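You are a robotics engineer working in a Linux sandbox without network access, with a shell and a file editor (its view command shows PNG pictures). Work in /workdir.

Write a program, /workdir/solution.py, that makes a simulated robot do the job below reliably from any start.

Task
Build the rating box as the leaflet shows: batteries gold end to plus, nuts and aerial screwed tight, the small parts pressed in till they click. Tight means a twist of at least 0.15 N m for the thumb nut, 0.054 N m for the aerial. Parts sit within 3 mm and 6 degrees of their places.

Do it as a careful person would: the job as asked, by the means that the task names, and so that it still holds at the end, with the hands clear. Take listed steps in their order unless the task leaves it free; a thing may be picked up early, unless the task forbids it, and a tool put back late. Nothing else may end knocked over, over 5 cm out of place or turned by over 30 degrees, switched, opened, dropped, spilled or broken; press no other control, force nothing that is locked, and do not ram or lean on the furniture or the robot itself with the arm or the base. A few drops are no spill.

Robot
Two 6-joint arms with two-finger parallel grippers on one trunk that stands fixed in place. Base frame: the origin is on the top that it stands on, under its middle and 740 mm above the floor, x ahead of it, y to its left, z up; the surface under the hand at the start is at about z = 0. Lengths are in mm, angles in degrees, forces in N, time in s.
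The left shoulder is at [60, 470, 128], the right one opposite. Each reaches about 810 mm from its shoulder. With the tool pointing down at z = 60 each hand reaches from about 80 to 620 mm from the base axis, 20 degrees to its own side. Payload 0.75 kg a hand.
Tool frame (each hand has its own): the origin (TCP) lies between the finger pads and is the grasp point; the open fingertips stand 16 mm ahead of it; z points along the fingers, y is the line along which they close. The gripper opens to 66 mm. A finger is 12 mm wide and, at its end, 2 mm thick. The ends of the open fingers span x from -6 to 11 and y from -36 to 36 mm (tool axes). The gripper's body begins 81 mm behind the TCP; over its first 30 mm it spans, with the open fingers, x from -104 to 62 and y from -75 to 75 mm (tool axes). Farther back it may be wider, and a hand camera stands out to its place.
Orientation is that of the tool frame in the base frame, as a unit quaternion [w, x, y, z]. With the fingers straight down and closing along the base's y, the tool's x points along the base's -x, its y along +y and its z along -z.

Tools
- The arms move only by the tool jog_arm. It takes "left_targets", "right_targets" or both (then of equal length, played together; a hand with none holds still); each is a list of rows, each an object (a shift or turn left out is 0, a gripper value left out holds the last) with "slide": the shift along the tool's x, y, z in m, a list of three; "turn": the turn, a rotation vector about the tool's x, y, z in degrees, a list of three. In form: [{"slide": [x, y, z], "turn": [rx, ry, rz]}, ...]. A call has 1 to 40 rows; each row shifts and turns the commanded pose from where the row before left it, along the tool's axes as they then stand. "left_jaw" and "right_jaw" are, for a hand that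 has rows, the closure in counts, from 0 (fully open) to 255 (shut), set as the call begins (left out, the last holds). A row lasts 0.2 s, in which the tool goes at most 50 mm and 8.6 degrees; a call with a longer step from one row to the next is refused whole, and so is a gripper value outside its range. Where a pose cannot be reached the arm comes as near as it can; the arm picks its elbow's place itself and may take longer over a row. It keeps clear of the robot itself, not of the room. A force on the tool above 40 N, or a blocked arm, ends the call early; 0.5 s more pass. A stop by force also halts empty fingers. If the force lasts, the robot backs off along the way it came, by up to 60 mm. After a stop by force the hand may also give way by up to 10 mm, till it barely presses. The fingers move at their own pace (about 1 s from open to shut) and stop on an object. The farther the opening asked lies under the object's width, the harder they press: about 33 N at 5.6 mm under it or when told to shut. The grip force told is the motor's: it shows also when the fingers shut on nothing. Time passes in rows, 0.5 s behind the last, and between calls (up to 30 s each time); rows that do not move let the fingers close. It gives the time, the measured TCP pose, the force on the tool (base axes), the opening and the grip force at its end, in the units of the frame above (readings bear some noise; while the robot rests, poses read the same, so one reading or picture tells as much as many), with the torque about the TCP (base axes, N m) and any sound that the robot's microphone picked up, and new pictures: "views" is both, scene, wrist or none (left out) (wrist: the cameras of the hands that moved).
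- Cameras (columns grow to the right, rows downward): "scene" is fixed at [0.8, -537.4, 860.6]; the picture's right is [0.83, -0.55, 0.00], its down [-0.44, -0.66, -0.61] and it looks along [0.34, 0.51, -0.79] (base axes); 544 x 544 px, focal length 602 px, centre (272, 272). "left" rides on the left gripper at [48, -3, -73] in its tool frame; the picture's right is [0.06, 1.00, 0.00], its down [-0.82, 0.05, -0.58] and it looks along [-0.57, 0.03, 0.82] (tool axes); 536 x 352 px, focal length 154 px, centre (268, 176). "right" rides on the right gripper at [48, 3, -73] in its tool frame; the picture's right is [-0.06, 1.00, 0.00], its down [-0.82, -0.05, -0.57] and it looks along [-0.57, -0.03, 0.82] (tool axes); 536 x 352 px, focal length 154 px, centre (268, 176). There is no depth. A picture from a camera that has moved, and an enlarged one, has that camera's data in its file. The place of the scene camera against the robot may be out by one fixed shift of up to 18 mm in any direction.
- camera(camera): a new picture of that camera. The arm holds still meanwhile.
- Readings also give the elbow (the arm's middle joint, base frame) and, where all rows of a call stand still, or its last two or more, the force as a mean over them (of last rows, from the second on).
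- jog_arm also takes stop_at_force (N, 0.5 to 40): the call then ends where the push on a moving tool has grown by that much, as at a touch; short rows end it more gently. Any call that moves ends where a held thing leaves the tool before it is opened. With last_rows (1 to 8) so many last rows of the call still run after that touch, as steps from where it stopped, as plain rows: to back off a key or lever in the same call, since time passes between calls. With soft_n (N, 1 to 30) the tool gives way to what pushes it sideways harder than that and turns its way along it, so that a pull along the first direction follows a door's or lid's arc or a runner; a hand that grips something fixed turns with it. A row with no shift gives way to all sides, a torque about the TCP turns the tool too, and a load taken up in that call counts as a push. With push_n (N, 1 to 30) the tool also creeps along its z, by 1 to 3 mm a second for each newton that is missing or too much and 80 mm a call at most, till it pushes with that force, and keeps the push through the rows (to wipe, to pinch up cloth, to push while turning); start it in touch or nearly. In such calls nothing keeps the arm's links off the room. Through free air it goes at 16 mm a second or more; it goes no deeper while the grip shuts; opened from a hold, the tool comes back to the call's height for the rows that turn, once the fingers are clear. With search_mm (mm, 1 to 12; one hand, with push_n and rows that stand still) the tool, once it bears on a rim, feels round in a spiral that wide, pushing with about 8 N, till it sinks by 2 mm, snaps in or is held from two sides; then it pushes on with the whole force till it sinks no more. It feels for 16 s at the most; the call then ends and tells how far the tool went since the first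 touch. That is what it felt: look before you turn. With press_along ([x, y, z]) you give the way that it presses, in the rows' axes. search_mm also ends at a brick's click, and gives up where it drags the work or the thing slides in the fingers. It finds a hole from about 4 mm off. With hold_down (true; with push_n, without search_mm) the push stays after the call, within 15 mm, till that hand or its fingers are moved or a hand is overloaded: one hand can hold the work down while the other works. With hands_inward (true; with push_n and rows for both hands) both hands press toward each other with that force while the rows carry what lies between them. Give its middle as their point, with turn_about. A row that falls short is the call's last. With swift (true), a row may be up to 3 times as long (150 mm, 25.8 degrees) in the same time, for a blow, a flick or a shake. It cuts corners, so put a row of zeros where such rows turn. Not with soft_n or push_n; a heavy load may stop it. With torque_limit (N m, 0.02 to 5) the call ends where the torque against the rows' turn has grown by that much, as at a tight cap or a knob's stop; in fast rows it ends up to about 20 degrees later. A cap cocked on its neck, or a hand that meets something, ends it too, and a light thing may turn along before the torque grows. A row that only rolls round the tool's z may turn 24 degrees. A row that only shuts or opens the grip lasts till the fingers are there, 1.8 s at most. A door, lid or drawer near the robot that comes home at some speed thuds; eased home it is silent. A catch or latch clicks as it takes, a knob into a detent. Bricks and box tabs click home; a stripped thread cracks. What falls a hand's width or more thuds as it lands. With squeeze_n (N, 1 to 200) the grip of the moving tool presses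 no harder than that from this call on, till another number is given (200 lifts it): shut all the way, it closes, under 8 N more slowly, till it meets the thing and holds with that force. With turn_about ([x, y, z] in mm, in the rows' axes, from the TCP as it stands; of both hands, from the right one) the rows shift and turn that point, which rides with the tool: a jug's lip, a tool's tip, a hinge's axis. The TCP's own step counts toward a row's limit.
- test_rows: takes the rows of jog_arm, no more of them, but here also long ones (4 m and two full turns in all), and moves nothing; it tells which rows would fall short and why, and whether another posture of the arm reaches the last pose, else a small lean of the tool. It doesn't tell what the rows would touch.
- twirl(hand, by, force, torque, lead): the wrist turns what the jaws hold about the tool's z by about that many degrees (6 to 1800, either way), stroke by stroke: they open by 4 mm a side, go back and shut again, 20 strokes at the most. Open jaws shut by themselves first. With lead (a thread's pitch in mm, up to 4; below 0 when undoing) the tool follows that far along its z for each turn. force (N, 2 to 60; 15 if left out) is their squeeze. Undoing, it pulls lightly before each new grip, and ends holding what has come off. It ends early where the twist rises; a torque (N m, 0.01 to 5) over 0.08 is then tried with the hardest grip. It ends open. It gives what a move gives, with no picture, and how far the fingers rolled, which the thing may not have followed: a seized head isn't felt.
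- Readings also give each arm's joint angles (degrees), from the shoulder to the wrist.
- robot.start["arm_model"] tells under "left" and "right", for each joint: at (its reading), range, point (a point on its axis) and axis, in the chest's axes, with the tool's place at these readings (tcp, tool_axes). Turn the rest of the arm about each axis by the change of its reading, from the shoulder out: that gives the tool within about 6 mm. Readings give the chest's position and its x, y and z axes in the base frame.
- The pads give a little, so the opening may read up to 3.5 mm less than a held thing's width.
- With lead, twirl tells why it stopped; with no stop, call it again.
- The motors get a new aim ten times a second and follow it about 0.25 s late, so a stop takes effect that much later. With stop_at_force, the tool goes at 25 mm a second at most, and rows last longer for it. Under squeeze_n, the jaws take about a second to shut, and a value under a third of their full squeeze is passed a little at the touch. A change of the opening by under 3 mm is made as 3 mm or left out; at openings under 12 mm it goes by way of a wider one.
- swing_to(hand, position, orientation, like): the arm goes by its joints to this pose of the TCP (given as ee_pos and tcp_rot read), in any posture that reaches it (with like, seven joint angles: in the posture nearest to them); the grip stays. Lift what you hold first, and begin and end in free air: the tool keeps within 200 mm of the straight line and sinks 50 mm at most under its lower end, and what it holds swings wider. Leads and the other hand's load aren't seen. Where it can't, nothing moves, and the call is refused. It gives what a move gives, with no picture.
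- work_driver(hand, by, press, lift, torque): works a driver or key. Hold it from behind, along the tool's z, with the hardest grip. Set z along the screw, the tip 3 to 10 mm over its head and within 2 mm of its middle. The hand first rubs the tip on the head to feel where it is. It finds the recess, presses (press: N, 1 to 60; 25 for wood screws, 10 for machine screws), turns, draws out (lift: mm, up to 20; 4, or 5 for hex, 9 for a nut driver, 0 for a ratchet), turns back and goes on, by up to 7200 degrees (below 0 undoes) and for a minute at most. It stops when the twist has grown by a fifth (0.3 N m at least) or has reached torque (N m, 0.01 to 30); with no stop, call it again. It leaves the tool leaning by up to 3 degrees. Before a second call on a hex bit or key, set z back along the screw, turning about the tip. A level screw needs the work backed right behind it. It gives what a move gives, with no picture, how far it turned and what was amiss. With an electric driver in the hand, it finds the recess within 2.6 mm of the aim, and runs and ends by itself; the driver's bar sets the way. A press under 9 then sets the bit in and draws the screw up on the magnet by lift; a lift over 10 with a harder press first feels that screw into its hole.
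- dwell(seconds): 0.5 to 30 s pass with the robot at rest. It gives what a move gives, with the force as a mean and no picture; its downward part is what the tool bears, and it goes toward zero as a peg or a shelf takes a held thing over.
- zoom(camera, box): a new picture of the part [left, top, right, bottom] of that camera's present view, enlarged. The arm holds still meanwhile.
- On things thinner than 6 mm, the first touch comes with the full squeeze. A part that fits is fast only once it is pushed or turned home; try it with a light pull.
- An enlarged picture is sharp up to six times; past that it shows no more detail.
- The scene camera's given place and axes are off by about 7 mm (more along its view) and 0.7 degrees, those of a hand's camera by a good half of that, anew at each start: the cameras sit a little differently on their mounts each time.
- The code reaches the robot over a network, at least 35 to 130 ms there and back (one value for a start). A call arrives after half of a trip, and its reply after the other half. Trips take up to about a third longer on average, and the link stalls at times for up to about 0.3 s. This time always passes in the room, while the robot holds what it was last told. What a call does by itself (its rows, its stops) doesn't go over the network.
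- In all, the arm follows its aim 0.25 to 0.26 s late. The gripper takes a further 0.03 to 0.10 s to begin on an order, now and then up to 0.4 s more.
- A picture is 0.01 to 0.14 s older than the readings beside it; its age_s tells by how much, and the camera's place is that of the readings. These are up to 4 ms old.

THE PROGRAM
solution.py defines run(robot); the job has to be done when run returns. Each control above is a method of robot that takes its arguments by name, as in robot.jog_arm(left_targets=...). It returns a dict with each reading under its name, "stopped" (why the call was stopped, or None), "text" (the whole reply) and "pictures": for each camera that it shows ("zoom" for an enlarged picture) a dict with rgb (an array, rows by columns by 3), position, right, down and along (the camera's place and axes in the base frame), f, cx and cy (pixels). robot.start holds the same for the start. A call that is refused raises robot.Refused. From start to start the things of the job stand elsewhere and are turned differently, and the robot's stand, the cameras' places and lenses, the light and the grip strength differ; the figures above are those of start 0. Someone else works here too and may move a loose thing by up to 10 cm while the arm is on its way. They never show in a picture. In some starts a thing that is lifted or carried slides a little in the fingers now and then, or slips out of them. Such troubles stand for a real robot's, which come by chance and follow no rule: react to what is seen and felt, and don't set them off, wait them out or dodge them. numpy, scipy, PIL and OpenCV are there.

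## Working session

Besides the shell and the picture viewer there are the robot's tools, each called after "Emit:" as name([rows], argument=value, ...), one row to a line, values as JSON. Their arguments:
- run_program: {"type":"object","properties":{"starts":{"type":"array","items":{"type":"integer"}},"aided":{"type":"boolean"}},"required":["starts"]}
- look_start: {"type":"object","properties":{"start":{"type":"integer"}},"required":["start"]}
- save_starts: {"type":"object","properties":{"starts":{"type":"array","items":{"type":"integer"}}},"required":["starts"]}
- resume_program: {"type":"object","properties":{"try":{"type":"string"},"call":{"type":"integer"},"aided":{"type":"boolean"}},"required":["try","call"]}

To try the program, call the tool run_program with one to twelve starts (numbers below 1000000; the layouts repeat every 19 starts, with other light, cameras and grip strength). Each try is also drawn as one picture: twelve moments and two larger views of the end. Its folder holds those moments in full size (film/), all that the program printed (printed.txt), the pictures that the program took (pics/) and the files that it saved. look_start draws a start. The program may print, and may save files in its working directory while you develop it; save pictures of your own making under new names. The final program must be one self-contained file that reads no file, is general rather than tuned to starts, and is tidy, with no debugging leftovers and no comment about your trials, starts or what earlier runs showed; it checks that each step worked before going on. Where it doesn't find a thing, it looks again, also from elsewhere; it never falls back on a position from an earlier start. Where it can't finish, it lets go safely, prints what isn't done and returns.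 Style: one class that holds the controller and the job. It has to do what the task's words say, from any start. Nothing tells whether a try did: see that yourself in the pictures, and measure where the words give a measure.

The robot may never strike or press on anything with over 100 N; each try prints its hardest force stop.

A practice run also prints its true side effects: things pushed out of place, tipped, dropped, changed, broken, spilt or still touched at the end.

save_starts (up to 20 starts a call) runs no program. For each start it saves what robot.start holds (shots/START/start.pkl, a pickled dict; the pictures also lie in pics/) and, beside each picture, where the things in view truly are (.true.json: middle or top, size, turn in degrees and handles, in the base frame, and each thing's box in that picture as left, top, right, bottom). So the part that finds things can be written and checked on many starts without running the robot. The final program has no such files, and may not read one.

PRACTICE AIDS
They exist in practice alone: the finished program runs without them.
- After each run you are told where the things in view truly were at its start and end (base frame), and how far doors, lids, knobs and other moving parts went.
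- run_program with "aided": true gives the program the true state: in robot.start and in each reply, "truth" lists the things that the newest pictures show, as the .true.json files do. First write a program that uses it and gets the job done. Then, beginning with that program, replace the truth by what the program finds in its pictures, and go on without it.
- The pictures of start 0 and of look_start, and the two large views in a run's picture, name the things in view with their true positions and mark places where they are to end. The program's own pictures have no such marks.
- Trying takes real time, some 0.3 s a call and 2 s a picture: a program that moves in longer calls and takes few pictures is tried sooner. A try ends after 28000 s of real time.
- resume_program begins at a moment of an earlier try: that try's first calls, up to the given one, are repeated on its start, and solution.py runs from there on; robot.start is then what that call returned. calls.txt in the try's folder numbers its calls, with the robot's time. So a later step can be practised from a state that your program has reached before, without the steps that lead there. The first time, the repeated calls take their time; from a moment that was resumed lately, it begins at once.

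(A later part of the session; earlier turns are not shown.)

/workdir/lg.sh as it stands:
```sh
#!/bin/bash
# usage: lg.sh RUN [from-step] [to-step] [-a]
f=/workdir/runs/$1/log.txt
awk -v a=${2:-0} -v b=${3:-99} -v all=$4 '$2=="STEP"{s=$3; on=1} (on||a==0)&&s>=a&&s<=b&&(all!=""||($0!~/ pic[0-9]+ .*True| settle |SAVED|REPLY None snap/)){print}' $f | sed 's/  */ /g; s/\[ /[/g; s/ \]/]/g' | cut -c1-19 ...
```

```bash
cd /workdir && for s in 56 66 67 76; do echo == $s; ./lg.sh 058_start$s 5 5 | cut -c1-170 | head -60; done
```

```text
== 56
350 STEP 5 hood
350 PLAN hood left cost 7.8 final False from [480. 39. 0.] to [200. -120. 0.] pitch 20 23s
364 CLASP hood True open 55.4 pad [1.9 0. 2.2]
365 SETDOWN hood [200. -120. 0.]
370 PUSH 4 F [0.1 0.8 4.7] open 55.4 click
373 LETGO z -1.2 rose [-0.8 0.8 34.]
374 PLAN hood right cost 1.2 final True from [202. -121. 0.] to [359. -28. 9.] pitch 0 0s
393 CLASP hood True open 55.4 pad [1.3 -0. 2.7]
401 DROPPED hood off [-11. 3. 16.]
401 SETBACK RuntimeError: dropped []
407 EXAMINE [101, 102] [(0.76, 0, [345, -25, 50]), (0.66, 0, [343, 10, 37]), (0.63, 0, [350, -95, 37]), (0.6, 0, [357, -15, 50])]
407 WEIGH z 22 tilt 0 -> [346. -26. 49.] 20 0.95
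407 WEIGH z 36 tilt 0 -> [347. -26. 50.] 20 0.94
407 WEIGH z 24 tilt 0 -> [346. -26. 50.] 20 0.94
407 WEIGH z 12 tilt 0 -> [346. -26. 49.] 20 0.95
407 WEIGH z 0 tilt 0 -> [346. -26. 49.] 20 0.95
408 FOUND hood ([346.0, -26.0, 49.0], 20) pics 101-102 true ['([349.0, -23.0, 48.0], 21)']
408 PLAN hood right cost 1.8 final True from [355. -25. 23.] to [359. -28. 9.] pitch 20 0s
421 CLASP hood False open 61.4 pad [344.6 -26.9 51.5]
421 SETBACK RuntimeError: the fingers missed the hood []
424 pic105 chassis False score 0.49 share 0.46 moved [-0. 0. 0. 0. -0. -0.]
426 pic106 chassis False score 0.55 share 0.34 moved [-0. -0. 0. 0. -0. -0.]
433 pic109 chassis False score 0.61 share 0.40 moved [-0. 0. 0. 0. 0. -0.]
435 pic110 chassis False score 0.56 share 0.53 moved [0. -0. 0. -0. -0. 0.]
440 pic112 chassis False score 0.58 share 0.42 moved [-0. -0. 0. -0. -0. 0.]
448 pic115 chassis False score 0.68 share 0.40 moved [-0. -0. 0. -0. -0. 0.]
462 pic121 chassis False score 0.59 share 0.46 moved [-0. -0. 0. 0. 0. -0.]
480 FOUND hood None pics 105-128 true ['([349.0, -20.0, 48.0], 21)']
480 SETBACK RuntimeError: the hood is nowhere to be seen []
483 pic129 chassis False score 0.63 share 0.40 moved [-0. 0. 0. 0. -0. -0.]
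485 pic130 chassis False score 0.54 share 0.35 moved [-0. -0. 0. 0. -0. 0.]
487 pic131 chassis False score 0.57 share 0.43 moved [0. -0. 0. 0. 0. -0.]
490 pic132 chassis False score 0.57 share 0.40 moved [0. 0. 0. -0. 0. 0.]
492 pic133 chassis False score 0.57 share 0.43 moved [-0. 0. 0. 0. -0. 0.]
499 pic136 chassis False score 0.59 share 0.42 moved [-0. -0. 0. -0. -0. 0.]
507 pic139 chassis False score 0.65 share 0.38 moved [-0. -0. 0. 0. -0. -0.]
521 pic145 chassis False score 0.56 share 0.45 moved [-0. -0. 0. 0. -0. -0.]
539 FOUND hood None pics 129-152 true ['([349.0, -20.0, 48.0], 21)']
539 SETBACK RuntimeError: the hood is nowhere to be seen []
542 pic153 chassis False score 0.66 share 0.39 moved [-0. 0. 0. 0. -0. -0.]
544 pic154 chassis False score 0.53 share 0.33 moved [-0. -0. 0. 0. -0. -0.]
546 pic155 chassis False score 0.58 share 0.44 moved [0. -0. 0. 0. 0. 0.]
549 pic156 chassis False score 0.60 share 0.48 moved [0. 0. 0. -0. 0. -0.]
551 pic157 chassis False score 0.55 share 0.42 moved [-0. 0. 0. 0. -0. -0.]
566 pic163 chassis False score 0.68 share 0.40 moved [-0. -0. 0. 0. 0. -0.]
573 pic166 chassis False score 0.66 share 0.41 moved [-0. -0. 0. -0. -0. -0.]
598 FOUND hood None pics 153-176 true ['([349.0, -20.0, 48.0], 21)']
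598 SETBACK RuntimeError: the hood is nowhere to be seen []
601 pic177 chassis False score 0.55 share 0.56 moved [-0. 0. 0. -0. -0. 0.]
603 pic178 chassis False score 0.54 share 0.36 moved [-0. -0. 0. 0. -0. 0.]
605 pic179 chassis False score 0.57 share 0.45 moved [0. -0. 0. -0. 0. -0.]
608 pic180 chassis False score 0.59 share 0.51 moved [0. 0. 0. -0. 0. -0.]
610 pic181 chassis False score 0.53 share 0.42 moved [-0. 0. 0. -0. 0. 0.]
612 pic182 chassis False score 0.57 share 0.49 moved [0. 0. 0. 0. 0. 0.]
622 pic186 chassis False score 0.57 share 0.56 moved [-0. -0. 0. 0. 0. -0.]
625 pic187 chassis False score 0.67 share 0.39 moved [-0. -0. 0. 0. -0. -0.]
639 pic193 chassis False score 0.57 share 0.44 moved [-0. -0. 0. -0. 0. 0.]
657 FOUND hood None pics 177-200 true ['([349.0, -20.0, 48.0], 21)']
657 SETBACK RuntimeError: the hood is nowhere to be seen []
662 pic202 chassis False score 0.54 share 0.34 moved [-0. -0. 0. -0. 0. -0.]
== 66
290 STEP 5 hood
290 PLAN hood left cost 1.6 final True from [429. 6. 0.] to [317. -33. 9.] pitch 10 0s
320 CLASP hood True open 55.4 pad [3.5 -0. 2.3]
329 DROPPED hood off [-10. -6. 13.]
329 SETBACK RuntimeError: dropped []
335 EXAMINE [81, 82] [(0.76, 0, [302, -79, 50]), (0.72, 0, [305, -74, 37]), (0.53, 0, [312, -27, 37]), (0.42, 0, [-68, 373, 28])]
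335 WEIGH z 22 tilt 0 -> [307. -45. 48.] 19 0.91
335 WEIGH z 43 tilt 1 -> [309. -40. 50.] 20 0.9
335 WEIGH z 31 tilt 1 -> [308. -40. 50.] 20 0.9
335 WEIGH z 19 tilt 1 -> [308. -41. 49.] 20 0.91
335 WEIGH z 7 tilt 1 -> [308. -41. 49.] 20 0.91
336 FOUND hood ([308.0, -41.0, 49.0], 20) pics 81-82 true ['([304.0, -39.0, 48.0], 21)']
336 PLAN hood right cost 1.7 final True from [317. -41. 23.] to [317. -33. 9.] pitch 19 0s
343 REPLY stopped in row 7 (right hand): the force on the tool passed its limit at 41 N (the readings are from after the stop); the commanded pose is now the measured one
346 CLASP hood False open 27.0 pad [305.7 -43.2 50.8]
346 SETBACK RuntimeError: the fingers missed the hood []
349 pic85 chassis False score 0.46 share 0.38 moved [0. -0. 0. -0. 0. 0.]
351 pic86 chassis False score 0.66 share 0.34 moved [-0. -0. 0. 0. -0. -0.]
354 pic87 chassis False score 0.50 share 0.52 moved [-0. 0. 0. 0. -0. 0.]
359 pic89 chassis False score 0.53 share 0.33 moved [-0. -0. 0. 0. -0. -0.]
362 pic90 chassis False score 0.58 share 0.33 moved [-0. 0. 0. 0. 0. 0.]
365 pic91 chassis False score 0.63 share 0.38 moved [0. 0. 0. 0. 0. -0.]
368 pic92 chassis False score 0.57 share 0.49 moved [0. 0. 0. 0. 0. 0.]
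373 pic94 chassis False score 0.60 share 0.51 moved [-0. 0. 0. 0. -0. -0.]
411 FOUND hood None pics 85-108 true ['([298.0, -39.0, 46.0], 21)']
411 SETBACK RuntimeError: the hood is nowhere to be seen []
414 pic109 chassis False score 0.49 share 0.38 moved [0. -0. 0. -0. 0. 0.]
419 pic111 chassis False score 0.50 share 0.46 moved [-0. 0. 0. 0. -0. -0.]
424 pic113 chassis False score 0.62 share 0.28 moved [0. 0. 0. -0. -0. 0.]
427 pic114 chassis False score 0.58 share 0.31 moved [-0. 0. -0. 0. -0. 0.]
433 pic116 chassis False score 0.62 share 0.41 moved [0. 0. 0. 0. 0. -0.]
438 pic118 chassis False score 0.57 share 0.50 moved [0. 0. 0. -0. 0. -0.]
476 FOUND hood None pics 109-132 true ['([298.0, -39.0, 46.0], 21)']
476 SETBACK RuntimeError: the hood is nowhere to be seen []
479 pic133 chassis False score 0.57 share 0.39 moved [0. -0. -0. -0. 0. 0.]
484 pic135 chassis False score 0.50 share 0.50 moved [-0. 0. 0. -0. -0. 0.]
489 pic137 chassis False score 0.57 share 0.33 moved [0. 0. 0. 0. 0. 0.]
492 pic138 chassis False score 0.53 share 0.35 moved [-0. 0. 0. -0. -0. -0.]
495 pic139 chassis False score 0.64 share 0.40 moved [0. 0. 0. -0. 0. 0.]
498 pic140 chassis False score 0.58 share 0.47 moved [0. 0. 0. 0. 0. 0.]
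517 pic147 chassis False score 0.66 share 0.38 moved [0. -0. 0. 0. -0. 0.]
541 FOUND hood None pics 133-156 true ['([298.0, -39.0, 46.0], 21)']
541 SETBACK RuntimeError: the hood is nowhere to be seen []
544 pic157 chassis False score 0.55 share 0.43 moved [0. -0. 0. 0. 0. -0.]
546 pic158 chassis False score 0.68 share 0.42 moved [0. -0. 0. -0. 0. 0.]
549 pic159 chassis False score 0.60 share 0.41 moved [-0. 0. 0. 0. -0. 0.]
554 pic161 chassis False score 0.57 share 0.35 moved [0. 0. 0. 0. 0. -0.]
557 pic162 chassis False score 0.57 share 0.33 moved [-0. 0. 0. -0. -0. 0.]
560 pic163 chassis False score 0.64 share 0.41 moved [0. 0. 0. -0. 0. 0.]
563 pic164 chassis False score 0.57 share 0.45 moved [0. 0. 0. -0. 0. 0.]
568 pic166 chassis False score 0.59 share 0.49 moved [-0. 0. 0. -0. 0. -0.]
606 FOUND hood None pics 157-180 true ['([298.0, -39.0, 46.0], 21)']
606 SETBACK RuntimeError: the hood is nowhere to be seen []
609 pic181 chassis False score 0.51 share 0.42 moved [0. -0. -0. -0. -0. 0.]
611 pic182 chassis False score 0.69 share 0.31 moved [0. 0. 0. 0. 0. -0.]
614 pic183 chassis False score 0.49 share 0.49 moved [-0. 0. 0. 0. -0. 0.]
619 pic185 chassis False score 0.56 share 0.35 moved [0. 0. 0. 0. 0. 0.]
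622 pic186 chassis False score 0.59 share 0.33 moved [-0. 0. 0. 0. -0. 0.]
625 pic187 chassis False score 0.62 share 0.41 moved [0. 0. 0. -0. -0. 0.]
628 pic188 chassis False score 0.57 share 0.46 moved [0. 0. 0. 0. 0. -0.]
== 67
974 STEP 5 hood
974 PLAN hood right cost 2.8 final True from [521. -89. -0.] to [360. -31. 10.] pitch 15 0s
991 CLASP hood True open 55.4 pad [1.8 0. 2.2]
998 DROPPED hood off [-1. 1. 0.]
998 SETBACK RuntimeError: dropped []
1004 EXAMINE [352, 353] [(0.79, 0, [351, -99, 50]), (0.67, 0, [361, -27, 37]), (0.54, 0, [339, -57, 37]), (0.54, 0, [381, -88, 27])]
1004 WEIGH z 10 tilt 0 -> [360. -31. 52.] 12 0.92
1004 WEIGH z 24 tilt 0 -> [360. -31. 52.] 12 0.93
1004 WEIGH z 12 tilt 0 -> [360. -31. 52.] 12 0.92
1004 WEIGH z 0 tilt 0 -> [360. -31. 52.] 12 0.93
1005 FOUND hood ([360.0, -31.0, 52.0], 12) pics 352-353 true ['([359.0, -34.0, 52.0], 12)']
1005 PLAN hood right cost 1.3 final True from [365. -32. 25.] to [359. -31. 10.] pitch 12 0s
1014 CLASP hood False open 65.8 pad [359.5 -30.7 55.1]
1014 SETBACK RuntimeError: the fingers missed the hood []
1017 pic356 chassis False score 0.56 share 0.42 moved [0. 0. -0. 0. 0. -0.]
1019 pic357 chassis False score 0.55 share 0.29 moved [0. 0. -0. 0. 0. 0.]
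1021 pic358 chassis False score 0.58 share 0.43 moved [-0. 0. -0. -0. -0. 0.]
1028 pic361 chassis False score 0.57 share 0.38 moved [0. -0. 0. -0. -0. -0.]
1073 FOUND hood None pics 356-379 true ['([349.0, -34.0, 48.0], 22)']
1073 SETBACK RuntimeError: the hood is nowhere to be seen []
1078 pic381 chassis False score 0.51 share 0.32 moved [0. 0. -0. -0. -0. 0.]
1080 pic382 chassis False score 0.62 share 0.35 moved [-0. 0. -0. 0. -0. -0.]
1085 pic384 chassis False score 0.58 share 0.42 moved [0. -0. -0. -0. -0. 0.]
1087 pic385 chassis False score 0.51 share 0.40 moved [-0. -0. 0. -0. -0. -0.]
1097 pic389 chassis False score 0.57 share 0.45 moved [0. -0. -0. 0. -0. 0.]
1132 FOUND hood None pics 380-403 true ['([349.0, -34.0, 48.0], 22)']
1132 SETBACK RuntimeError: the hood is nowhere to be seen []
1137 pic405 chassis False score 0.56 share 0.32 moved [0. 0. -0. 0. 0. -0.]
1146 pic409 chassis False score 0.56 share 0.35 moved [-0. -0. -0. 0. -0. 0.]
1159 pic414 chassis False score 0.67 share 0.42 moved [0. 0. -0. 0. -0. -0.]
1184 pic425 chassis False score 0.60 share 0.59 moved [-0. -0. -0. 0. 0. 0.]
1191 FOUND hood None pics 404-427 true ['([349.0, -34.0, 48.0], 22)']
1191 SETBACK RuntimeError: the hood is nowhere to be seen []
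1194 pic428 chassis False score 0.59 share 0.51 moved [0. 0. -0. 0. 0. 0.]
1196 pic429 chassis False score 0.52 share 0.52 moved [0. 0. -0. -0. -0. 0.]
1198 pic430 chassis False score 0.60 share 0.41 moved [-0. 0. -0. 0. -0. 0.]
1205 pic433 chassis False score 0.56 share 0.39 moved [-0. -0. 0. -0. 0. -0.]
1250 FOUND hood None pics 428-451 true ['([349.0, -34.0, 48.0], 22)']
1250 SETBACK RuntimeError: the hood is nowhere to be seen []
1255 pic453 chassis False score 0.50 share 0.32 moved [0. 0. -0. -0. -0. -0.]
1257 pic454 chassis False score 0.59 share 0.45 moved [-0. 0. -0. 0. -0. -0.]
1262 pic456 chassis False score 0.58 share 0.44 moved [0. -0. -0. 0. 0. -0.]
1264 pic457 chassis False score 0.57 share 0.39 moved [-0. -0. 0. -0. 0. -0.]
1274 pic461 chassis False score 0.60 share 0.44 moved [0. -0. 0. 0. -0. 0.]
1309 FOUND hood None pics 452-475 true ['([349.0, -34.0, 48.0], 22)']
1309 SETBACK RuntimeError: the hood is nowhere to be seen []
1312 pic476 chassis False score 0.50 share 0.46 moved [0. 0. -0. 0. -0. -0.]
1314 pic477 chassis False score 0.56 share 0.31 moved [0. 0. -0. -0. 0. -0.]
1321 pic480 chassis False score 0.59 share 0.42 moved [-0. -0. 0. 0. 0. 0.]
1323 pic481 chassis False score 0.55 share 0.37 moved [-0. -0. 0. -0. -0. -0.]
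1368 FOUND hood None pics 476-499 true ['([349.0, -34.0, 48.0], 22)']
1368 SETBACK RuntimeError: the hood is nowhere to be seen []
1368 END 5 fitted, setbacks 7 pics 499 wall 2882 robot 1941 cpu 736
1369 FINAL chassis [360.0, -35.0] -95.0 | orange [412. -3. 12.] yaw -82 tilt 0 | radio [35. 0. 31.] yaw -1 tilt 1 | battery [-44. 0. 22.] yaw 0 tilt 12 | battery [-108. -
== 76
414 STEP 5 hood
414 PLAN hood left cost 4.3 final True from [499. 28. 0.] to [356. 37. 9.] pitch 26 0s
416 pic105 chassis False score 0.54 share 0.28 moved [0. -0. -0. 0. 0. 0.]
416 pic105 chassis False score 0.70 share 0.30 moved [0. -0. -0. 0. 0. 0.]
416 SETBACK RuntimeError: the chassis is not where it was ['measure_base']
424 FOUND chassis ([366.0, 22.0, 32.0], 0) pics 106-108 true ['([362.0, 20.0, 33.0], 0)']
424 PLAN hood left cost 4.2 final True from [499. 28. 0.] to [366. 22. 9.] pitch 26 0s
447 CLASP hood True open 55.4 pad [1.4 -0. 2.6]
455 DROPPED hood off [-10. -6. 13.]
455 SETBACK RuntimeError: dropped []
461 EXAMINE [115, 116] [(0.71, 0, [352, 16, 37]), (0.69, 0, [350, 13, 37]), (0.59, 0, [356, -21, 50]), (0.55, 0, [359, 70, 37])]
461 WEIGH z 9 tilt 0 -> [353. 14. 48.] 20 0.93
461 WEIGH z 37 tilt 1 -> [354. 13. 49.] 20 0.93
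461 WEIGH z 25 tilt 1 -> [354. 14. 49.] 20 0.93
461 WEIGH z 13 tilt 1 -> [354. 14. 48.] 20 0.93
461 WEIGH z 1 tilt 1 -> [354. 14. 48.] 20 0.93
462 FOUND hood ([354.0, 14.0, 48.0], 20) pics 115-116 true ['([352.0, 12.0, 48.0], 21)']
462 PLAN hood left cost 1.9 final True from [363. 15. 22.] to [366. 21. 9.] pitch 20 0s
473 CLASP hood False open 58.4 pad [354. 15.2 51.1]
473 SETBACK RuntimeError: the fingers missed the hood []
476 pic119 chassis False score 0.57 share 0.43 moved [0. 0. -0. -0. 0. 0.]
478 pic120 chassis False score 0.54 share 0.34 moved [0. -0. -0. 0. -0. -0.]
480 pic121 chassis False score 0.57 share 0.31 moved [0. -0. -0. 0. -0. -0.]
485 pic123 chassis False score 0.65 share 0.33 moved [-0. -0. 0. 0. -0. 0.]
487 pic124 chassis False score 0.46 share 0.33 moved [0. -0. 0. 0. 0. 0.]
496 pic127 chassis False score 0.51 share 0.40 moved [-0. -0. -0. -0. -0. 0.]
502 pic129 chassis False score 0.63 share 0.37 moved [-0. -0. -0. 0. 0. 0.]
536 FOUND hood None pics 119-142 true ['([352.0, 10.0, 48.0], 21)']
536 SETBACK RuntimeError: the hood is nowhere to be seen []
539 pic143 chassis False score 0.50 share 0.45 moved [-0. -0. -0. -0. 0. 0.]
541 pic144 chassis False score 0.52 share 0.34 moved [0. -0. -0. -0. 0. -0.]
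543 pic145 chassis False score 0.56 share 0.35 moved [-0. -0. -0. -0. -0. -0.]
548 pic147 chassis False score 0.61 share 0.37 moved [-0. -0. 0. -0. -0. -0.]
550 pic148 chassis False score 0.46 share 0.32 moved [0. -0. 0. 0. 0. 0.]
559 pic151 chassis False score 0.55 share 0.39 moved [-0. 0. -0. 0. 0. 0.]
565 pic153 chassis False score 0.63 share 0.37 moved [0. -0. -0. 0. -0. 0.]
570 pic155 chassis False score 0.71 share 0.38 moved [-0. -0. 0. 0. 0. 0.]
592 pic164 chassis False score 0.55 share 0.54 moved [0. -0. 0. -0. -0. -0.]
599 FOUND hood None pics 143-166 true ['([352.0, 10.0, 48.0], 21)']
599 SETBACK RuntimeError: the hood is nowhere to be seen []
602 pic167 chassis False score 0.60 share 0.34 moved [-0. -0. -0. -0. 0. -0.]
604 pic168 chassis False score 0.53 share 0.21 moved [0. -0. -0. 0. -0. -0.]
606 pic169 chassis False score 0.61 share 0.30 moved [-0. -0. -0. -0. -0. 0.]
611 pic171 chassis False score 0.63 share 0.31 moved [-0. -0. 0. 0. -0. 0.]
613 pic172 chassis False score 0.00 share 0.00 moved [0. -0. 0. -0. -0. 0.]
622 pic175 chassis False score 0.51 share 0.39 moved [-0. 0. -0. 0. 0. 0.]
628 pic177 chassis False score 0.63 share 0.35 moved [-0. 0. -0. -0. 0. 0.]
655 pic188 chassis False score 0.56 share 0.54 moved [0. -0. 0. -0. 0. -0.]
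662 FOUND hood None pics 167-190 true ['([352.0, 10.0, 48.0], 21)']
662 SETBACK RuntimeError: the hood is nowhere to be seen []
665 pic191 chassis False score 0.51 share 0.46 moved [-0. -0. -0. -0. -0. 0.]
667 pic192 chassis False score 0.53 share 0.23 moved [0. -0. -0. -0. 0. -0.]
669 pic193 chassis False score 0.54 share 0.35 moved [-0. -0. -0. 0. 0. 0.]
674 pic195 chassis False score 0.62 share 0.33 moved [-0. -0. 0. 0. 0. 0.]
676 pic196 chassis False score 0.45 share 0.38 moved [0. -0. 0. 0. 0. 0.]
685 pic199 chassis False score 0.51 share 0.39 moved [-0. 0. -0. 0. 0. 0.]
691 pic201 chassis False score 0.64 share 0.33 moved [0. 0. -0. -0. -0. 0.]
696 pic203 chassis False score 0.71 share 0.42 moved [-0. -0. 0. 0. 0. -0.]
718 pic212 chassis False score 0.56 share 0.54 moved [0. -0. 0. -0. 0. 0.]
725 FOUND hood None pics 191-214 true ['([352.0, 10.0, 48.0], 21)']
```

```bash
cd /workdir && sed -n '/^def block/,/^HOLDS/p' src/b_shapes.py | sed -n '/^DECK\|^SHAPES/,$p' | head -90; cat dev/devbox.py
```

```text
DECK = 9.3  # top of the chassis plate
ROOF = 43.7  # top of the hood, from its own foot
STUDS = (-152.0, 152.0)
CELLS = (-108.1, -44.1)
BUTTON_COLOURS = ("red", "orange", "yellow", "green", "blue")
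BUTTON_HOLES = tuple(-74.0 + 35.0 * index for index in range(5))
ROW = 4.0  # y of the hood's row of holes
LEAFLET_LEAN = 60.0
KNOB_SHAFT, LENS_HOLE, AERIAL_STUD = -113.3, 98.0, 122.0
RADIO_SOCKET, BUZZER_SOCKET = -24.3, 28.0

SHAPES = {
    "chassis": [block("dark", (-172, 172), (-36, 36), (0, DECK))]
    + [block("dark", about(x, 11.8), (-24.5, 24.5), (DECK, 12.2), "") for x in STUDS]
    + [drum("metal", 3.0, (12, 64.2), "v", (x, 0)) for x in STUDS]
    + [drum("pale", 4.1, (DECK, 20), "tv", (x, y)) for x in (16, 104) for y in (-14, 14)]
    + [drum("pale", 2.0, (20, 26), "v", at) for at in ((16, -14), (104, 14))]
    + [block("metal", about(x + end, 1.35), (-6.05, 6.05), (DECK, 24.4), "t") for x in CELLS for end in (-27.4, 27.4)]
    + [block("red", about(x + 21.1, 4.4), about(-16.2, 4.4), on(DECK), "t") for x in CELLS],
    "hood": [block("pale", (-167.2, 167.2), (-28.1, 28.1), (0, ROOF))]
    + [drum("dark", 10.1, on(ROOF), "h", (x, ROW)) for x in BUTTON_HOLES]
    + [drum("dark", 3.3, on(ROOF), "h", (x, 0)) for x in STUDS]
    + [drum("dark", 4.6, on(ROOF), "h", (LENS_HOLE, ROW)),
       drum("brass", 2.5, (ROOF, 53), "v", (AERIAL_STUD, ROW)),
       drum("metal", 2.85, (ROOF, 55), "tv", (KNOB_SHAFT, ROW)),
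       block("dark", (-91.3, 83.3), (-24, -13.4), on(ROOF), "t")],
    "leaflet": [block("pale", (0, 297), (-210, 210), (-3, 0))],
    "board": [block("green", (-52, 52), (-21, 21), (0, 2), "t"),
              drum("any", 2.6, on(2), "h", (-44, -14)), drum("any", 2.6, on(2), "h", (44, 14)),
              block("dark", about(RADIO_SOCKET, 11.4), (-5.55, 5.55), (2, 7.6), "tb"),
              block("any", about(RADIO_SOCKET, 9.3), (-3.3, 3.3), on(7.6), ""),
              block("dark", about(2, 6), (-6, 6), (2, 3.5), "t"),
              drum("dark", 6.2, (2, 8), "tbv", (BUZZER_SOCKET, 0))],
    "battery": [drum("blue", 7, (-24.9, 9.7)), drum("brass", 7, (9.7, 24.1), "tv")],
    "radio": [block("dark", (-9, 9), (-3, 3), (0, 6), ""), block("blue", (-13, 13), (-11, 11), (6, 8), "tb"),
              block("metal", (-12.15, 12.15), (-10.1, 10.1), (8, 16), "tv")],
    "buzzer": [drum("dark", 3.4, (0, 5.4), "v"), drum("dark", 8.8, (5.4, 15)), drum("pale", 1.7, on(15), "t")],
    "nut": [drum("brass", 7.1, (0, 7.3), "v"), drum("brass", 10.8, (7.3, 18)), drum("any", 2.8, on(18), "t")],
    "knob": [drum("dark", 10.3, (0, 17.1)), drum("metal", 8.05, (17.1, 18.4), "t")],
    "lens": [drum("pale", 8.05, (5.2, 15.8)), drum("pale", 5.5, (15.8, 20), ""),
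             drum("dark", 4.5, (1.4, 5.2), "bv"), drum("dark", 3.3, (0, 1.4), "b")],
    "aerial": [drum("dark", 7.5, (0, 27.4)), drum("dark", 4.1, (27.4, 72), "tv"), drum("dark", 3.0, (72, 75), "t")],
    "mast": [drum("dark", 52, (0, 55)), drum("dark", 35, (55, 900))],
    "arm base": [drum("dark", 120, (0, 70)), drum("dark", 92, (70, 100)), drum("dark", 50, (100, 170))],  # as the arm keeps off it
}
SHAPES["closed box"] = ([block("pale", (-167.2, 167.2), (-28.1, 28.1), (0, ROOF), "tbv"), block("dark", (-172, 172), (-36, 36), (-DECK, 0))]
                        + SHAPES["hood"][1:] + [drum("metal", 3.0, (ROOF, 54.9), "v", (x, 0)) for x in STUDS])
SHAPES.update({colour: [drum(colour, 9.5, (0, 11), "v"), drum(colour, 13.2, (11, 19.3)), drum(colour, 10.5, (19.3, 23.6), "t")]
               for colour in BUTTON_COLOURS})

OWN_COLOUR = {"chassis": "dark", "hood": "pale", "board": "green", "battery": "blue", "radio": "pale",
              "buzzer": "dark", "nut": "brass", "knob": "dark", "lens": "pale", "aerial": "dark",
              **{colour: colour for colour in BUTTON_COLOURS}}
LARGE = ("chassis", "hood", "board")
ROUND = ("battery", "buzzer", "nut", "knob", "lens", "aerial") + BUTTON_COLOURS
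KINDS = ("chassis", "hood", "board", "battery", "battery", "radio", "buzzer", "nut", "nut") + BUTTON_COLOURS + ("knob", "lens", "aerial")
ON_HOLDERS = ("board", "battery", "aerial")
LAID_OUT = {"board": pose(z=18), "battery": pose(z=15, ry=90), "lens": pose(z=20, rx=180),
            "aerial": pose(z=4)}

# How each thing is held: the height on it of the point between the pads, and that point in the tool's frame.
HOLDS = {"hood": (31, (2, 0, 2)), "board": (1, (3, 0, 11)), "battery": (0, (3, 0, 12.5)), "radio": (11, (3, 0, 11.5)),
"""dev only: logging subclass, checkpoints"""
import sys; sys.path[:0]=['/workdir']
import re, pickle, os, time, traceback
from box import *
from harness import Log
from PIL import Image, ImageDraw
def overlay(b,pic,things=None,text=''):
    im=(255*(pic.rgb.clip(0,255)/255)**.75).astype(np.uint8)
    im[cv2.morphologyEx(pic.free.astype(np.uint8),cv2.MORPH_GRADIENT,np.ones((2,2)))>0]=(0,200,255)
    eye=pic.camera[:3,3]
    for t in things or b.known():
        W=b.where(t); L=outline(t.shape,carry(inverse(W),eye),max(.3,3*norm(W[:3,3]-eye)/pic.focus)); P=carry(W,L[:,:3])
        if not len(P) or not in_view(pic,P).any(): continue
        r,c,i=pixel_at(pic.free,project(pic,P[~b.blocked(pic,P,t,W)])); im[r[i],c[i]]=(255,0,255)
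    im=Image.fromarray(im); ImageDraw.Draw(im).text((3,3),text,fill=(255,255,0)); return im
KIND={'rating box chassis':'chassis','circuit board':'board','rating box hood':'hood','radio module':'radio','thumb nut':'nut','volume knob':'knob','lamp lens':'lens'}
kind_of=lambda n:KIND.get(n,n.split()[0])
class Dev(RatingBox):
    npic=0; keep=False; truth=()
    def __getstate__(s): return {k:v for k,v in s.__dict__.items() if k not in('robot','pic')}
    def log(s,*a):
        with open('log.txt','a') as f: print(s.robot.n,*a,file=f)
    def save(s,name):
        s.calls=s.robot.n; pickle.dump(s,open(name+'.pkl','wb')); s.log('SAVED',name)
    def take_in(s,reply):
        s.reply=reply
        if reply['stopped'] or reply.get('heard') or 'strokes' in reply: s.log('REPLY',reply['stopped'],reply.get('heard'),reply.get('fingers rolled',''))
        r=super().take_in(reply)
        return r
    def shoot(s,hand,box=None):
        reply = s.robot.zoom(camera=hand, box=box) if box else s.robot.camera(camera=hand)
        s.truth=reply.get('truth',()); s.npic+=1
        s.pic=s.develop(hand, next(iter(reply["pictures"].values()))); s.pic.n=s.npic; s.pic.notes=''
        s.draw(s.pic); return s.pic
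    def draw(s,pic): os.makedirs('ov',exist_ok=True); overlay(s,pic,text=f'{pic.n} {pic.hand} {pic.notes}').save(f'ov/{pic.n:03d}.jpg',quality=88)
    def match(s,*a): s.lastmatch=r=super().match(*a); return r
    def track(s,pic,thing,*a,**k):
        before=s.against_camera(pic,thing)[0]; before=inverse(pic.camera)@before; s.lastshare=None
        r=super().track(pic,thing,*a,**k)
        if r is not None:
            after=s.against_camera(pic,thing)[0]; d=twist_of(inverse(pose(*after[:3,3]))@after@inverse(pic.camera@before)@pose(*after[:3,3]))
            s.log(f' pic{pic.n} {thing.kind} {bool(r)} score {s.lastmatch.score:.2f} share {s.lastmatch.share:.2f} moved',d.round(1))
            pic.notes+=f' {thing.kind}:{int(bool(r))}'; s.draw(pic)
            if s.keep and norm((after-pic.camera)[:3,3])<260:
                os.makedirs('tr',exist_ok=True); pickle.dump((SimpleNamespace(rgb=pic.rgb.astype(np.float16),free=pic.free,focus=pic.focus,centre=pic.centre,camera=pic.camera.copy()),after,thing.parent if isinstance(thing.parent,str) else None),open(f'tr/{pic.n:03d}_{thing.kind}.pkl','wb'))
        return r
    def check_grip(s,pic,th):
        p=th.pose; super().check_grip(pic,th); d=twist_of(th.pose@inverse(p)); m=carry(th.pose,(0,0,HOLDS[th.kind][0]))-carry(p,(0,0,HOLDS[th.kind][0]))
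        if norm(m)>2 or norm(d[3:])>3: s.log('SLID',th.kind,m.round(1),d[3:].round(),'pic',pic.n,'tilt',round(math.degrees(math.acos(min(1,abs(s.where(th)[2,2]))))),'true',[t['tilt'] for t in s.truth if kind_of(t['name'])==th.kind])
    def settle(s,hand,tool,*a,**k):
        n=s.robot.n; r=super().settle(hand,tool,*a,**k); W=s.where(hand)
        s.log(' settle',s.robot.n-n,(W-tool)[:3,3].round(1),turn_of(W@inverse(tool)).round(1)); return r
    cur=None
    def truez(s,th):
        T=[t for t in s.truth if kind_of(t['name'])==th.kind and norm(np.subtract(t['centre'],s.where(th)[:3,3])[:2])<30] if th.pose is not None else []
        return [(t['centre'][2],t['tilt']) for t in T]
    def off(s):
        if not s.cur or len(s.cur)!=3: return ''
        th,base,seat=s.cur
        if th.pose is None or s.root(base).pose is None: return 'lost'
        G=s.where(base)@seat; W=s.where(th); C=s.where(s.chassis)[:3,:3]
        return f'off {(C.T@(W-G)[:3,3]).round(1)} lean {s.offset(th,base,seat)[1]:.1f}'
    def plan(s,thing,*a,**k):
        t=time.time(); m=super().plan(thing,*a,**k); G=m.goal
        s.log(f'PLAN {thing.kind} {m.hand} cost {m.cost:.1f} final {m.final} from',m.start[:3,3].round(),'to',None if G is None else G[:3,3].round(),f'pitch {math.degrees(math.acos(min(1,-(m.start@m.grip)[2,2]))):.0f} {time.time()-t:.0f}s'); s.move=m; return m
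    def clasp(s,hand,thing,*a):
        r=super().clasp(hand,thing,*a); s.log(f'CLASP {thing.kind} {r} open {s.arms[hand].opening} pad',carry(thing.pose,(0,0,HOLDS[thing.kind][0])).round(1)); return r
    drops=hdrops=()
    def weigh(s,pictures,th):
        z=th.pose[2,3]; t0=th.pose[2,2]; r=super().weigh(pictures,th); deg=lambda c:round(math.degrees(math.acos(np.clip(c,-1,1))))
        s.log('WEIGH',f'z {z:.0f} tilt {deg(t0)} ->',middle_of(th.shape,th.pose).round(),deg(th.pose[2,2]),round(r,2)); return r
    def travel(s,hand,tool,**k):
        th=s.arms[hand].load
        if th is None or s.step not in s.drops: return super().travel(hand,tool,**k)
        s.drops=[d for d in s.drops if d!=s.step]; rb=s.robot; key=hand+'_targets'; n=np.random.default_rng(rb.n).integers(2,6)
        class Once:
            def __getattr__(_,a): return getattr(rb,a)
            def jog_arm(_,**kw):
                s.robot=rb; rows=kw[key]; rb.jog_arm(**{key:rows[:n]}); r=rb.jog_arm(**{key:rows[n:n+2]+[{}]*3,hand+'_jaw':0}); s.take_in(r); s.lose(th,True); s.setbacks=getattr(s,'setbacks',0)-1
                s.log('DROPPED',th.kind,'from',th.last_pose[:3,3].round()); raise RuntimeError('dropped')
        s.robot=Once(); super().travel(hand,tool,**k)
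    def find(s,th):
        n=s.npic
        try: super().find(th)
        finally:
            T=[(t['centre'],t['tilt']) for t in s.robot.camera(camera='scene').get('truth',[])+list(s.truth) if kind_of(t['name'])==th.kind]
            s.log('FOUND',th.kind,None if th.pose is None else (middle_of(th.shape,s.where(th)).round().tolist(),round(math.degrees(math.acos(np.clip(s.where(th)[2,2],-1,1))))),f'pics {n+1}-{s.npic}','true',sorted(set(map(str,T))))
    def sightings(s,pictures,wanted,astray,tries):
        r=super().sightings(pictures,wanted,astray,tries)
        if astray:
            o={}
            for a,k,p in r: o.setdefault((round(math.degrees(math.acos(np.clip(p[2,2],-1,1)))),tuple((middle_of(SHAPES[k],p)/(30,30,20)).round())),(round(float(a),2),middle_of(SHAPES[k],p).round().astype(int).tolist()))
            s.log('SIGHTED' if tries==1 else 'EXAMINE',[p.n for p in pictures],[(v[0],k[0],v[1]) for k,v in o.items()][:4])
        return r
    def insert(s,hand,thing,base,seat):
        s.cur=thing,base,seat; r=super().insert(hand,thing,base,seat); return r
    def hover(s,hand,thing,base,seat,within,*a):
        super().hover(hand,thing,base,seat,within,*a)
        if within>1 and s.step in s.hdrops:
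            s.hdrops=[d for d in s.hdrops if d!=s.step]; g=np.random.default_rng(s.robot.n+int(s.arms[hand].q[0]*10)); far=g.random()<.5
            d=np.append(g.normal(0,7 if far else 1.5,2),g.uniform(0,25) if far else 0); W=s.where(hand)
            if far: s.rise(hand,d[2]+3)
            s.glide(hand,s.line_to(hand,shifted(W,*d)@pose(rz=g.normal(0,2 if far else .3))),pace=8)
            s.lose(thing,True); s.set_jaws(hand,s.arms[hand].opening+8,rest=3); s.setbacks=getattr(s,'setbacks',0)-1
            s.log('DROPPED',thing.kind,'off',d.round()); raise RuntimeError('dropped')
        if within<1: s.log('HOVER',s.off(),'pad',carry(thing.pose,(0,0,HOLDS[thing.kind][0])).round(1),'q',s.arms[hand].q.round(),'truetilt',[t['tilt'] for t in s.truth if kind_of(t['name'])==thing.kind])
    def gauge(s,*a):
        m=super().gauge(*a); s.log('GAUGE',(s.where(s.chassis)[:3,:3].T@m[0]).round(1),f'lean {m[1]:.0f} pic',s.npic,'true',s.truez(a[1])); return m
    def press(s,hand,force,rows=8,**k):
        r=super().press(hand,force,rows,**k)
        s.log(f'PUSH {force} {"search" if "search_mm" in k else ""}',s.off(),'F',s.arms[hand].force,'open',s.arms[hand].opening,'click' if s.clicked else '',*re.findall(r'since the first touch.*',r['text'])); return r
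    def receive(s,taker,thing,grip):
        z=thing.pose[2,3]; s.log('RECEIVE held',thing.pose[:3,3].round(1),'grip z',grip[2,3].round(1)); 
        try: super().receive(taker,thing,grip)
        finally: s.log('RECEIVED',thing.parent,s.lastheld)
    def loosen(s,thing,d,*a):
        if getattr(thing,'cover',0): s.lastheld=thing.pose[:3,3].round(1); s.log(' held',s.lastheld)
        super().loosen(thing,d,*a)
    lastheld=None
    def set_down(s,hand,thing,goal):
        s.cur=None; s.log('SETDOWN',thing.kind,goal[:3,3].round()); super().set_down(hand,thing,goal)
    def let_go(s,hand,thing,*a):
        W=s.where(hand); z=s.where(thing)[2,3]; super().let_go(hand,thing,*a); s.log('LETGO z',round(z,1),'rose',(s.where(hand)-W)[:3,3].round(1))
    def inspect(s,hand,thing,base,seat):
        r=super().inspect(hand,thing,base,seat); s.log('INSPECT',s.off(),'pic',s.npic,'true',s.truez(thing)); return r
    def roll(s,hand,by,step,opening,**k):
        r=super().roll(hand,by,step,opening,**k); s.felt=getattr(s,'felt',[])+[s.arms[hand].torque[2]]; return r
    def run_down(s,hand,*a):
        s.felt=[]; W=s.where(hand); r=super().run_down(hand,*a); s.log('RUNDOWN',round(r),np.array(s.felt),'from z',W[2,3].round(1),'drift',(s.where(hand)-W)[:3,3].round(1)); return r
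    def tighten(s,hand,*a):
        s.felt=[]; W=s.where(hand); r=super().tighten(hand,*a); s.log('TIGHTEN',round(r,3),np.array(s.felt),'from z',W[2,3].round(1),'drift',(s.where(hand)-W)[:3,3].round(1)); return r
    def advance(s,*a):
        try: super().advance(*a)
        except (RuntimeError,s.robot.Refused):
            s.setback(); raise
    def setback(s):
        s.log('SETBACK',traceback.format_exc().strip().split('\n')[-1],[f.name for f in traceback.extract_tb(sys.exc_info()[2]) if 'box.py' in f.filename and 'devbox' not in f.filename][2:]); s.setbacks=getattr(s,'setbacks',0)+1
        s.save(f'setback{s.robot.n}')
        if s.setbacks>s.patience: raise SystemError('too many setbacks')
    patience=6; stop=99
    def install(s,kind,base,seat):
        i=sum(t.fitted for t in s.things)
        if i>=s.stop: raise SystemError('stop')
        s.step=i; s.cur=None
        if s.skip: s.setbacks=0
        s.log(f'STEP {i} {kind}')
        try: super().install(kind,base,seat)
        except SystemError:
            if not s.skip or kind in('board','hood'): raise
            for h in SIDE: s.leave(h)
            th=[t for t in s.things if t.kind==kind and not t.fitted][0]; th.fitted=True; s.log('SKIPPED',kind)
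        s.log('TRUE',tell(s,kind)); s.save(f'done{i}')
    skip=False; step=-1
    def survey(s):
        super().survey(); s.log('SURVEY gains',[round(float(a.red_gain),2) for a in s.arms.values()],'leaflet',len(s.fixtures)>3,'missing',[t.kind for t in s.things if t.pose is None]); s.save('surveyed')
def refresh(b):
    b.fixtures[:3]=[(SHAPES["mast"], pose())] + [(SHAPES["arm base"], pose(*at[:2])) for at in SHOULDER.values()]
    for a in b.arms.values(): vars(a).setdefault('red_gain',1.0)
    for t in b.things:
        t.shape=SHAPES['closed box' if t.kind=='hood' and t.fitted else t.kind]; vars(t).setdefault('attempts',[]); vars(t).setdefault("lay",pose())
    return b
def resume(robot,path):
    b=pickle.load(open('/workdir/runs/'+path+'.pkl','rb')); b.robot=Log(robot); b.robot.n=b.calls; open('offset','w').write(str(b.calls)); b.setbacks=0
    vars(b).setdefault('rehearsal',None); vars(b).setdefault('box_adrift',False); b.clicked=False
    for a in b.arms.values(): vars(a).setdefault('torque',np.zeros(3))
    for t in b.things:
        vars(t).setdefault("cover",[]); vars(t).setdefault("lay",pose()); vars(t).setdefault("decoys",[]); vars(t).setdefault('last_pose',pose(*vars(t).get('last_place',(300,0,0)))); vars(t).setdefault('fell',False)
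    return refresh(b)
def tell(b,*kinds):
    """true pose of things relative to the true chassis"""
    T=b.robot.camera(camera='scene').get('truth',[])+list(b.truth)
    T=list({(t['name'],round(t['centre'][0]/9),round(t['centre'][1]/9)):t for t in T[::-1]}.values())
    ch=[t for t in T if 'chassis' in t['name']]
    if not ch: return ''
    C=pose(*ch[-1]['centre'][:2],0,rz=ch[-1]['yaw']); s=f"chassis {ch[-1]['centre'][:2]} {ch[-1]['yaw']}"
    for t in T:
        if kind_of(t['name']) in kinds and abs(carry(inverse(C),t['centre'])[1])<40: s+=f" | {kind_of(t['name'])} {carry(inverse(C),t['centre']).round()} yaw {wrap(t['yaw']-heading(C)):.0f} tilt {t['tilt']}"
    return s
def go(robot,path=None,**k):
    t0=time.time(); c0=time.process_time(); b=resume(robot,path) if path else Dev(Log(robot)); vars(b).update(k)
    try:
        if path:
            for kind,base,seat in STEPS[sum(t.fitted for t in b.things):]: b.install(kind,getattr(b,base),seat)
            for h in SIDE: b.park(h)
        else: b.run()
    except SystemError: pass
    except Exception: b.log("CRASH",traceback.format_exc()[-700:])
    b.log('END',sum(t.fitted for t in b.things),'fitted, setbacks',getattr(b,'setbacks',0),'pics',b.npic,f'wall {time.time()-t0:.0f} robot {b.robot.t:.0f} cpu {time.process_time()-c0:.0f}'); b.log('FINAL',tell(b,*KINDS[1:]))
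```

```bash
cd /workdir && ./lg.sh 058_start76 1 4 | grep -v WEIGH | cut -c1-200 | head -70
```

```text
113 STEP 1 battery
113 PLAN battery left cost 1.3 final True from [444. 325. 15.] to [364. 65. 21.] pitch 0 0s
121 CLASP battery True open 12.8 pad [2.8 -0. 12.3]
128 DROPPED battery off [7. 11. 13.]
128 SETBACK RuntimeError: dropped []
134 EXAMINE [39, 40] [(0.81, 90, [457, 59, 7]), (0.75, 90, [454, 61, 15]), (0.61, 180, [354, 126, 34])]
134 pic39 battery False score 0.00 share 0.00 moved [0. -0. -0. -0. 0. 0.]
134 pic40 battery False score 0.00 share 0.00 moved [-0. 0. 0. -0. -0. 0.]
134 pic39 battery False score 0.00 share 0.00 moved [0. -0. -0. -0. 0. 0.]
134 pic40 battery False score 0.00 share 0.00 moved [-0. 0. 0. -0. -0. 0.]
134 pic39 battery False score 0.00 share 0.00 moved [0. -0. -0. -0. 0. 0.]
134 pic40 battery False score 0.00 share 0.00 moved [0. 0. 0. -0. -0. 0.]
141 SIGHTED [41, 42, 43] [(0.72, 90, [457, 55, 7]), (0.7, 90, [456, 59, 15])]
146 EXAMINE [44, 45] [(0.83, 90, [458, 59, 7]), (0.81, 90, [458, 58, 15]), (0.71, 0, [453, 40, 24])]
147 FOUND battery ([456.0, 57.0, 7.0], 87) pics 39-45 true ['([349.0, 127.0, 21.0], 73)', '([452.0, 55.0, 7.0], 11)']
147 PLAN battery left cost 25.1 final False from [456. 57. 7.] to [180. 160. 7.] pitch 26 15s
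153 REPLY stopped in row 14 (left hand): the force on the tool passed its limit at 45 N (the readings are from after the stop); the commanded pose is now the measured one None 
153 SETBACK RuntimeError: the left arm was stopped: stopped in row 14 (left hand): the force on the tool passed its limit at 45 N (the readings are from after the stop); the commanded pose i
154 SETBACK RuntimeError: no hand can bring the battery to its place []
155 SETBACK RuntimeError: no hand can bring the battery to its place []
155 SETBACK RuntimeError: no hand can bring the battery to its place []
155 SETBACK RuntimeError: no hand can bring the battery to its place []
155 SETBACK RuntimeError: no hand can bring the battery to its place []
155 SETBACK RuntimeError: no hand can bring the battery to its place []
156 SKIPPED battery
157 TRUE chassis [363.0, 20.0] -83.0 | battery [-108. -1. 21.] yaw 0 tilt 73
157 STEP 2 board
157 PLAN board left cost 2.1 final True from [313. 281. 18.] to [377. -38. 20.] pitch 15 0s
174 CLASP board True open 40.9 pad [3.1 0. 11.2]
182 DROPPED board off [9. -10. 16.]
182 SETBACK RuntimeError: dropped []
189 EXAMINE [53, 54] [(0.87, 180, [391, -54, 13]), (0.87, 180, [388, -37, 13]), (0.82, 180, [381, -5, 13]), (0.73, 0, [389, -43, 13])]
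190 FOUND board ([387.0, -44.0, 30.0], 4) pics 53-54 true ['([383.0, -46.0, 28.0], 5)']
190 PLAN board right cost 1.1 final True from [387. -44. 26.] to [376. -37. 20.] pitch 1 1s
199 CLASP board True open 40.9 pad [1.3 0. 8.]
208 HOVER off [-0.2 0.6 10.7] lean 0.2 pad [1.4 -0. 8.1] q [53. 40. 66. 1. 72. -45.] truetilt [0]
209 PUSH 5 off [-0.1 0.6 1.] lean 0.2 F [-0.7 -0.2 4.7] open 40.9 
210 GAUGE [-0.5 0.7 1.] lean 0 pic 59 true [(24.0, 0)]
213 LETGO z 21.2 rose [-1.4 -1.5 33.4]
214 INSPECT off [0. -0.4 0.7] lean 0.6 pic 60 true [(24.0, 0)]
215 TRUE chassis [363.0, 20.0] -83.0 | board [60. -0. 24.] yaw 0 tilt 0
215 STEP 3 radio
215 PLAN radio left cost 4.2 final True from [133. 312. 0.] to [372. -12. 22.] pitch 20 0s
225 CLASP radio True open 21.0 pad [3.9 0. 12.]
231 DROPPED radio off [0. 3. 0.]
231 SETBACK RuntimeError: dropped []
238 EXAMINE [64, 65] [(0.86, 0, [379, -15, 17]), (0.84, 0, [376, -8, 30]), (0.83, 0, [375, -9, 30]), (0.82, 0, [384, -25, 17])]
239 FOUND radio ([374.0, -8.0, 36.0], 1) pics 64-65 true ['([369.0, -10.0, 36.0], 0)']
239 PLAN radio right cost 2.0 final True from [374. -8. 28.] to [372. -13. 22.] pitch 10 0s
250 CLASP radio True open 21.0 pad [3.7 0. 11.8]
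258 HOVER off [-0.2 -0.5 10.2] lean 0.1 pad [3.7 0.2 9.7] q [54. 37. 69. 5. 67. 133.] truetilt [2]
259 PUSH 5 off [-1.3 0.9 0.8] lean 0.5 F [0.8 2. 4.8] open 21.0 
260 GAUGE [-0.4 0. 1.7] lean 0 pic 70 true [(36.0, 2)]
261 PUSH 10 off [-1. 1.1 -0.2] lean 0.8 F [0.5 1.5 10.6] open 21.0 
262 PUSH 15 off [-0.5 1. -2.2] lean 0.8 F [1.5 0.8 13.7] open 21.0 
263 PUSH 20 off [-0.5 1. -2.9] lean 1.3 F [1.4 0.6 19.8] open 21.0 
264 GAUGE [1. -0. -1.6] lean 2 pic 71 true [(34.0, 14)]
268 LETGO z 19.3 rose [2.4 -1.3 30.7]
269 INSPECT off [0.5 -0.6 3.6] lean 1.1 pic 72 true [(34.0, 13)]
273 PUSH 8 off [0.5 -0.6 3.6] lean 1.1 F [0.6 0.7 9.1] open 0.0 
274 PUSH 20 off [0.5 -0.6 3.6] lean 1.1 F [0.2 -0.7 21.4] open 0.0 
278 INSPECT off [0.4 -1.1 4.4] lean 1.3 pic 73 true [(34.0, 16)]
282 PUSH 8 off [0.4 -1.1 4.4] lean 1.3 F [1. -0.7 10.6] open 0.0 
283 PUSH 30 off [0.4 -1.1 4.4] lean 1.3 F [4. -2. 30.5] open 0.0 
288 pic74 radio False score 0.56 share 0.48 moved [0. -0. 0. -0. -0. -0.]
289 pic75 radio False score 0.59 share 0.58 moved [0. -0. 0. -0. -0. 0.]
292 pic76 radio False score 0.55 share 0.58 moved [0. -0. 0. 0. 0. -0.]
292 SETBACK RuntimeError: the radio did not stay in its place ['inspect']
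298 EXAMINE [77, 78] [(0.87, 96, [389, -13, 35]), (0.85, 180, [407, -25, 8]), (0.71, 96, [388, -20, 33]), (0.7, 96, [387, -11, 22])]
298 pic77 radio False score 0.65 share 0.39 moved [-0. -0. 0. -0. -0. 0.]
```

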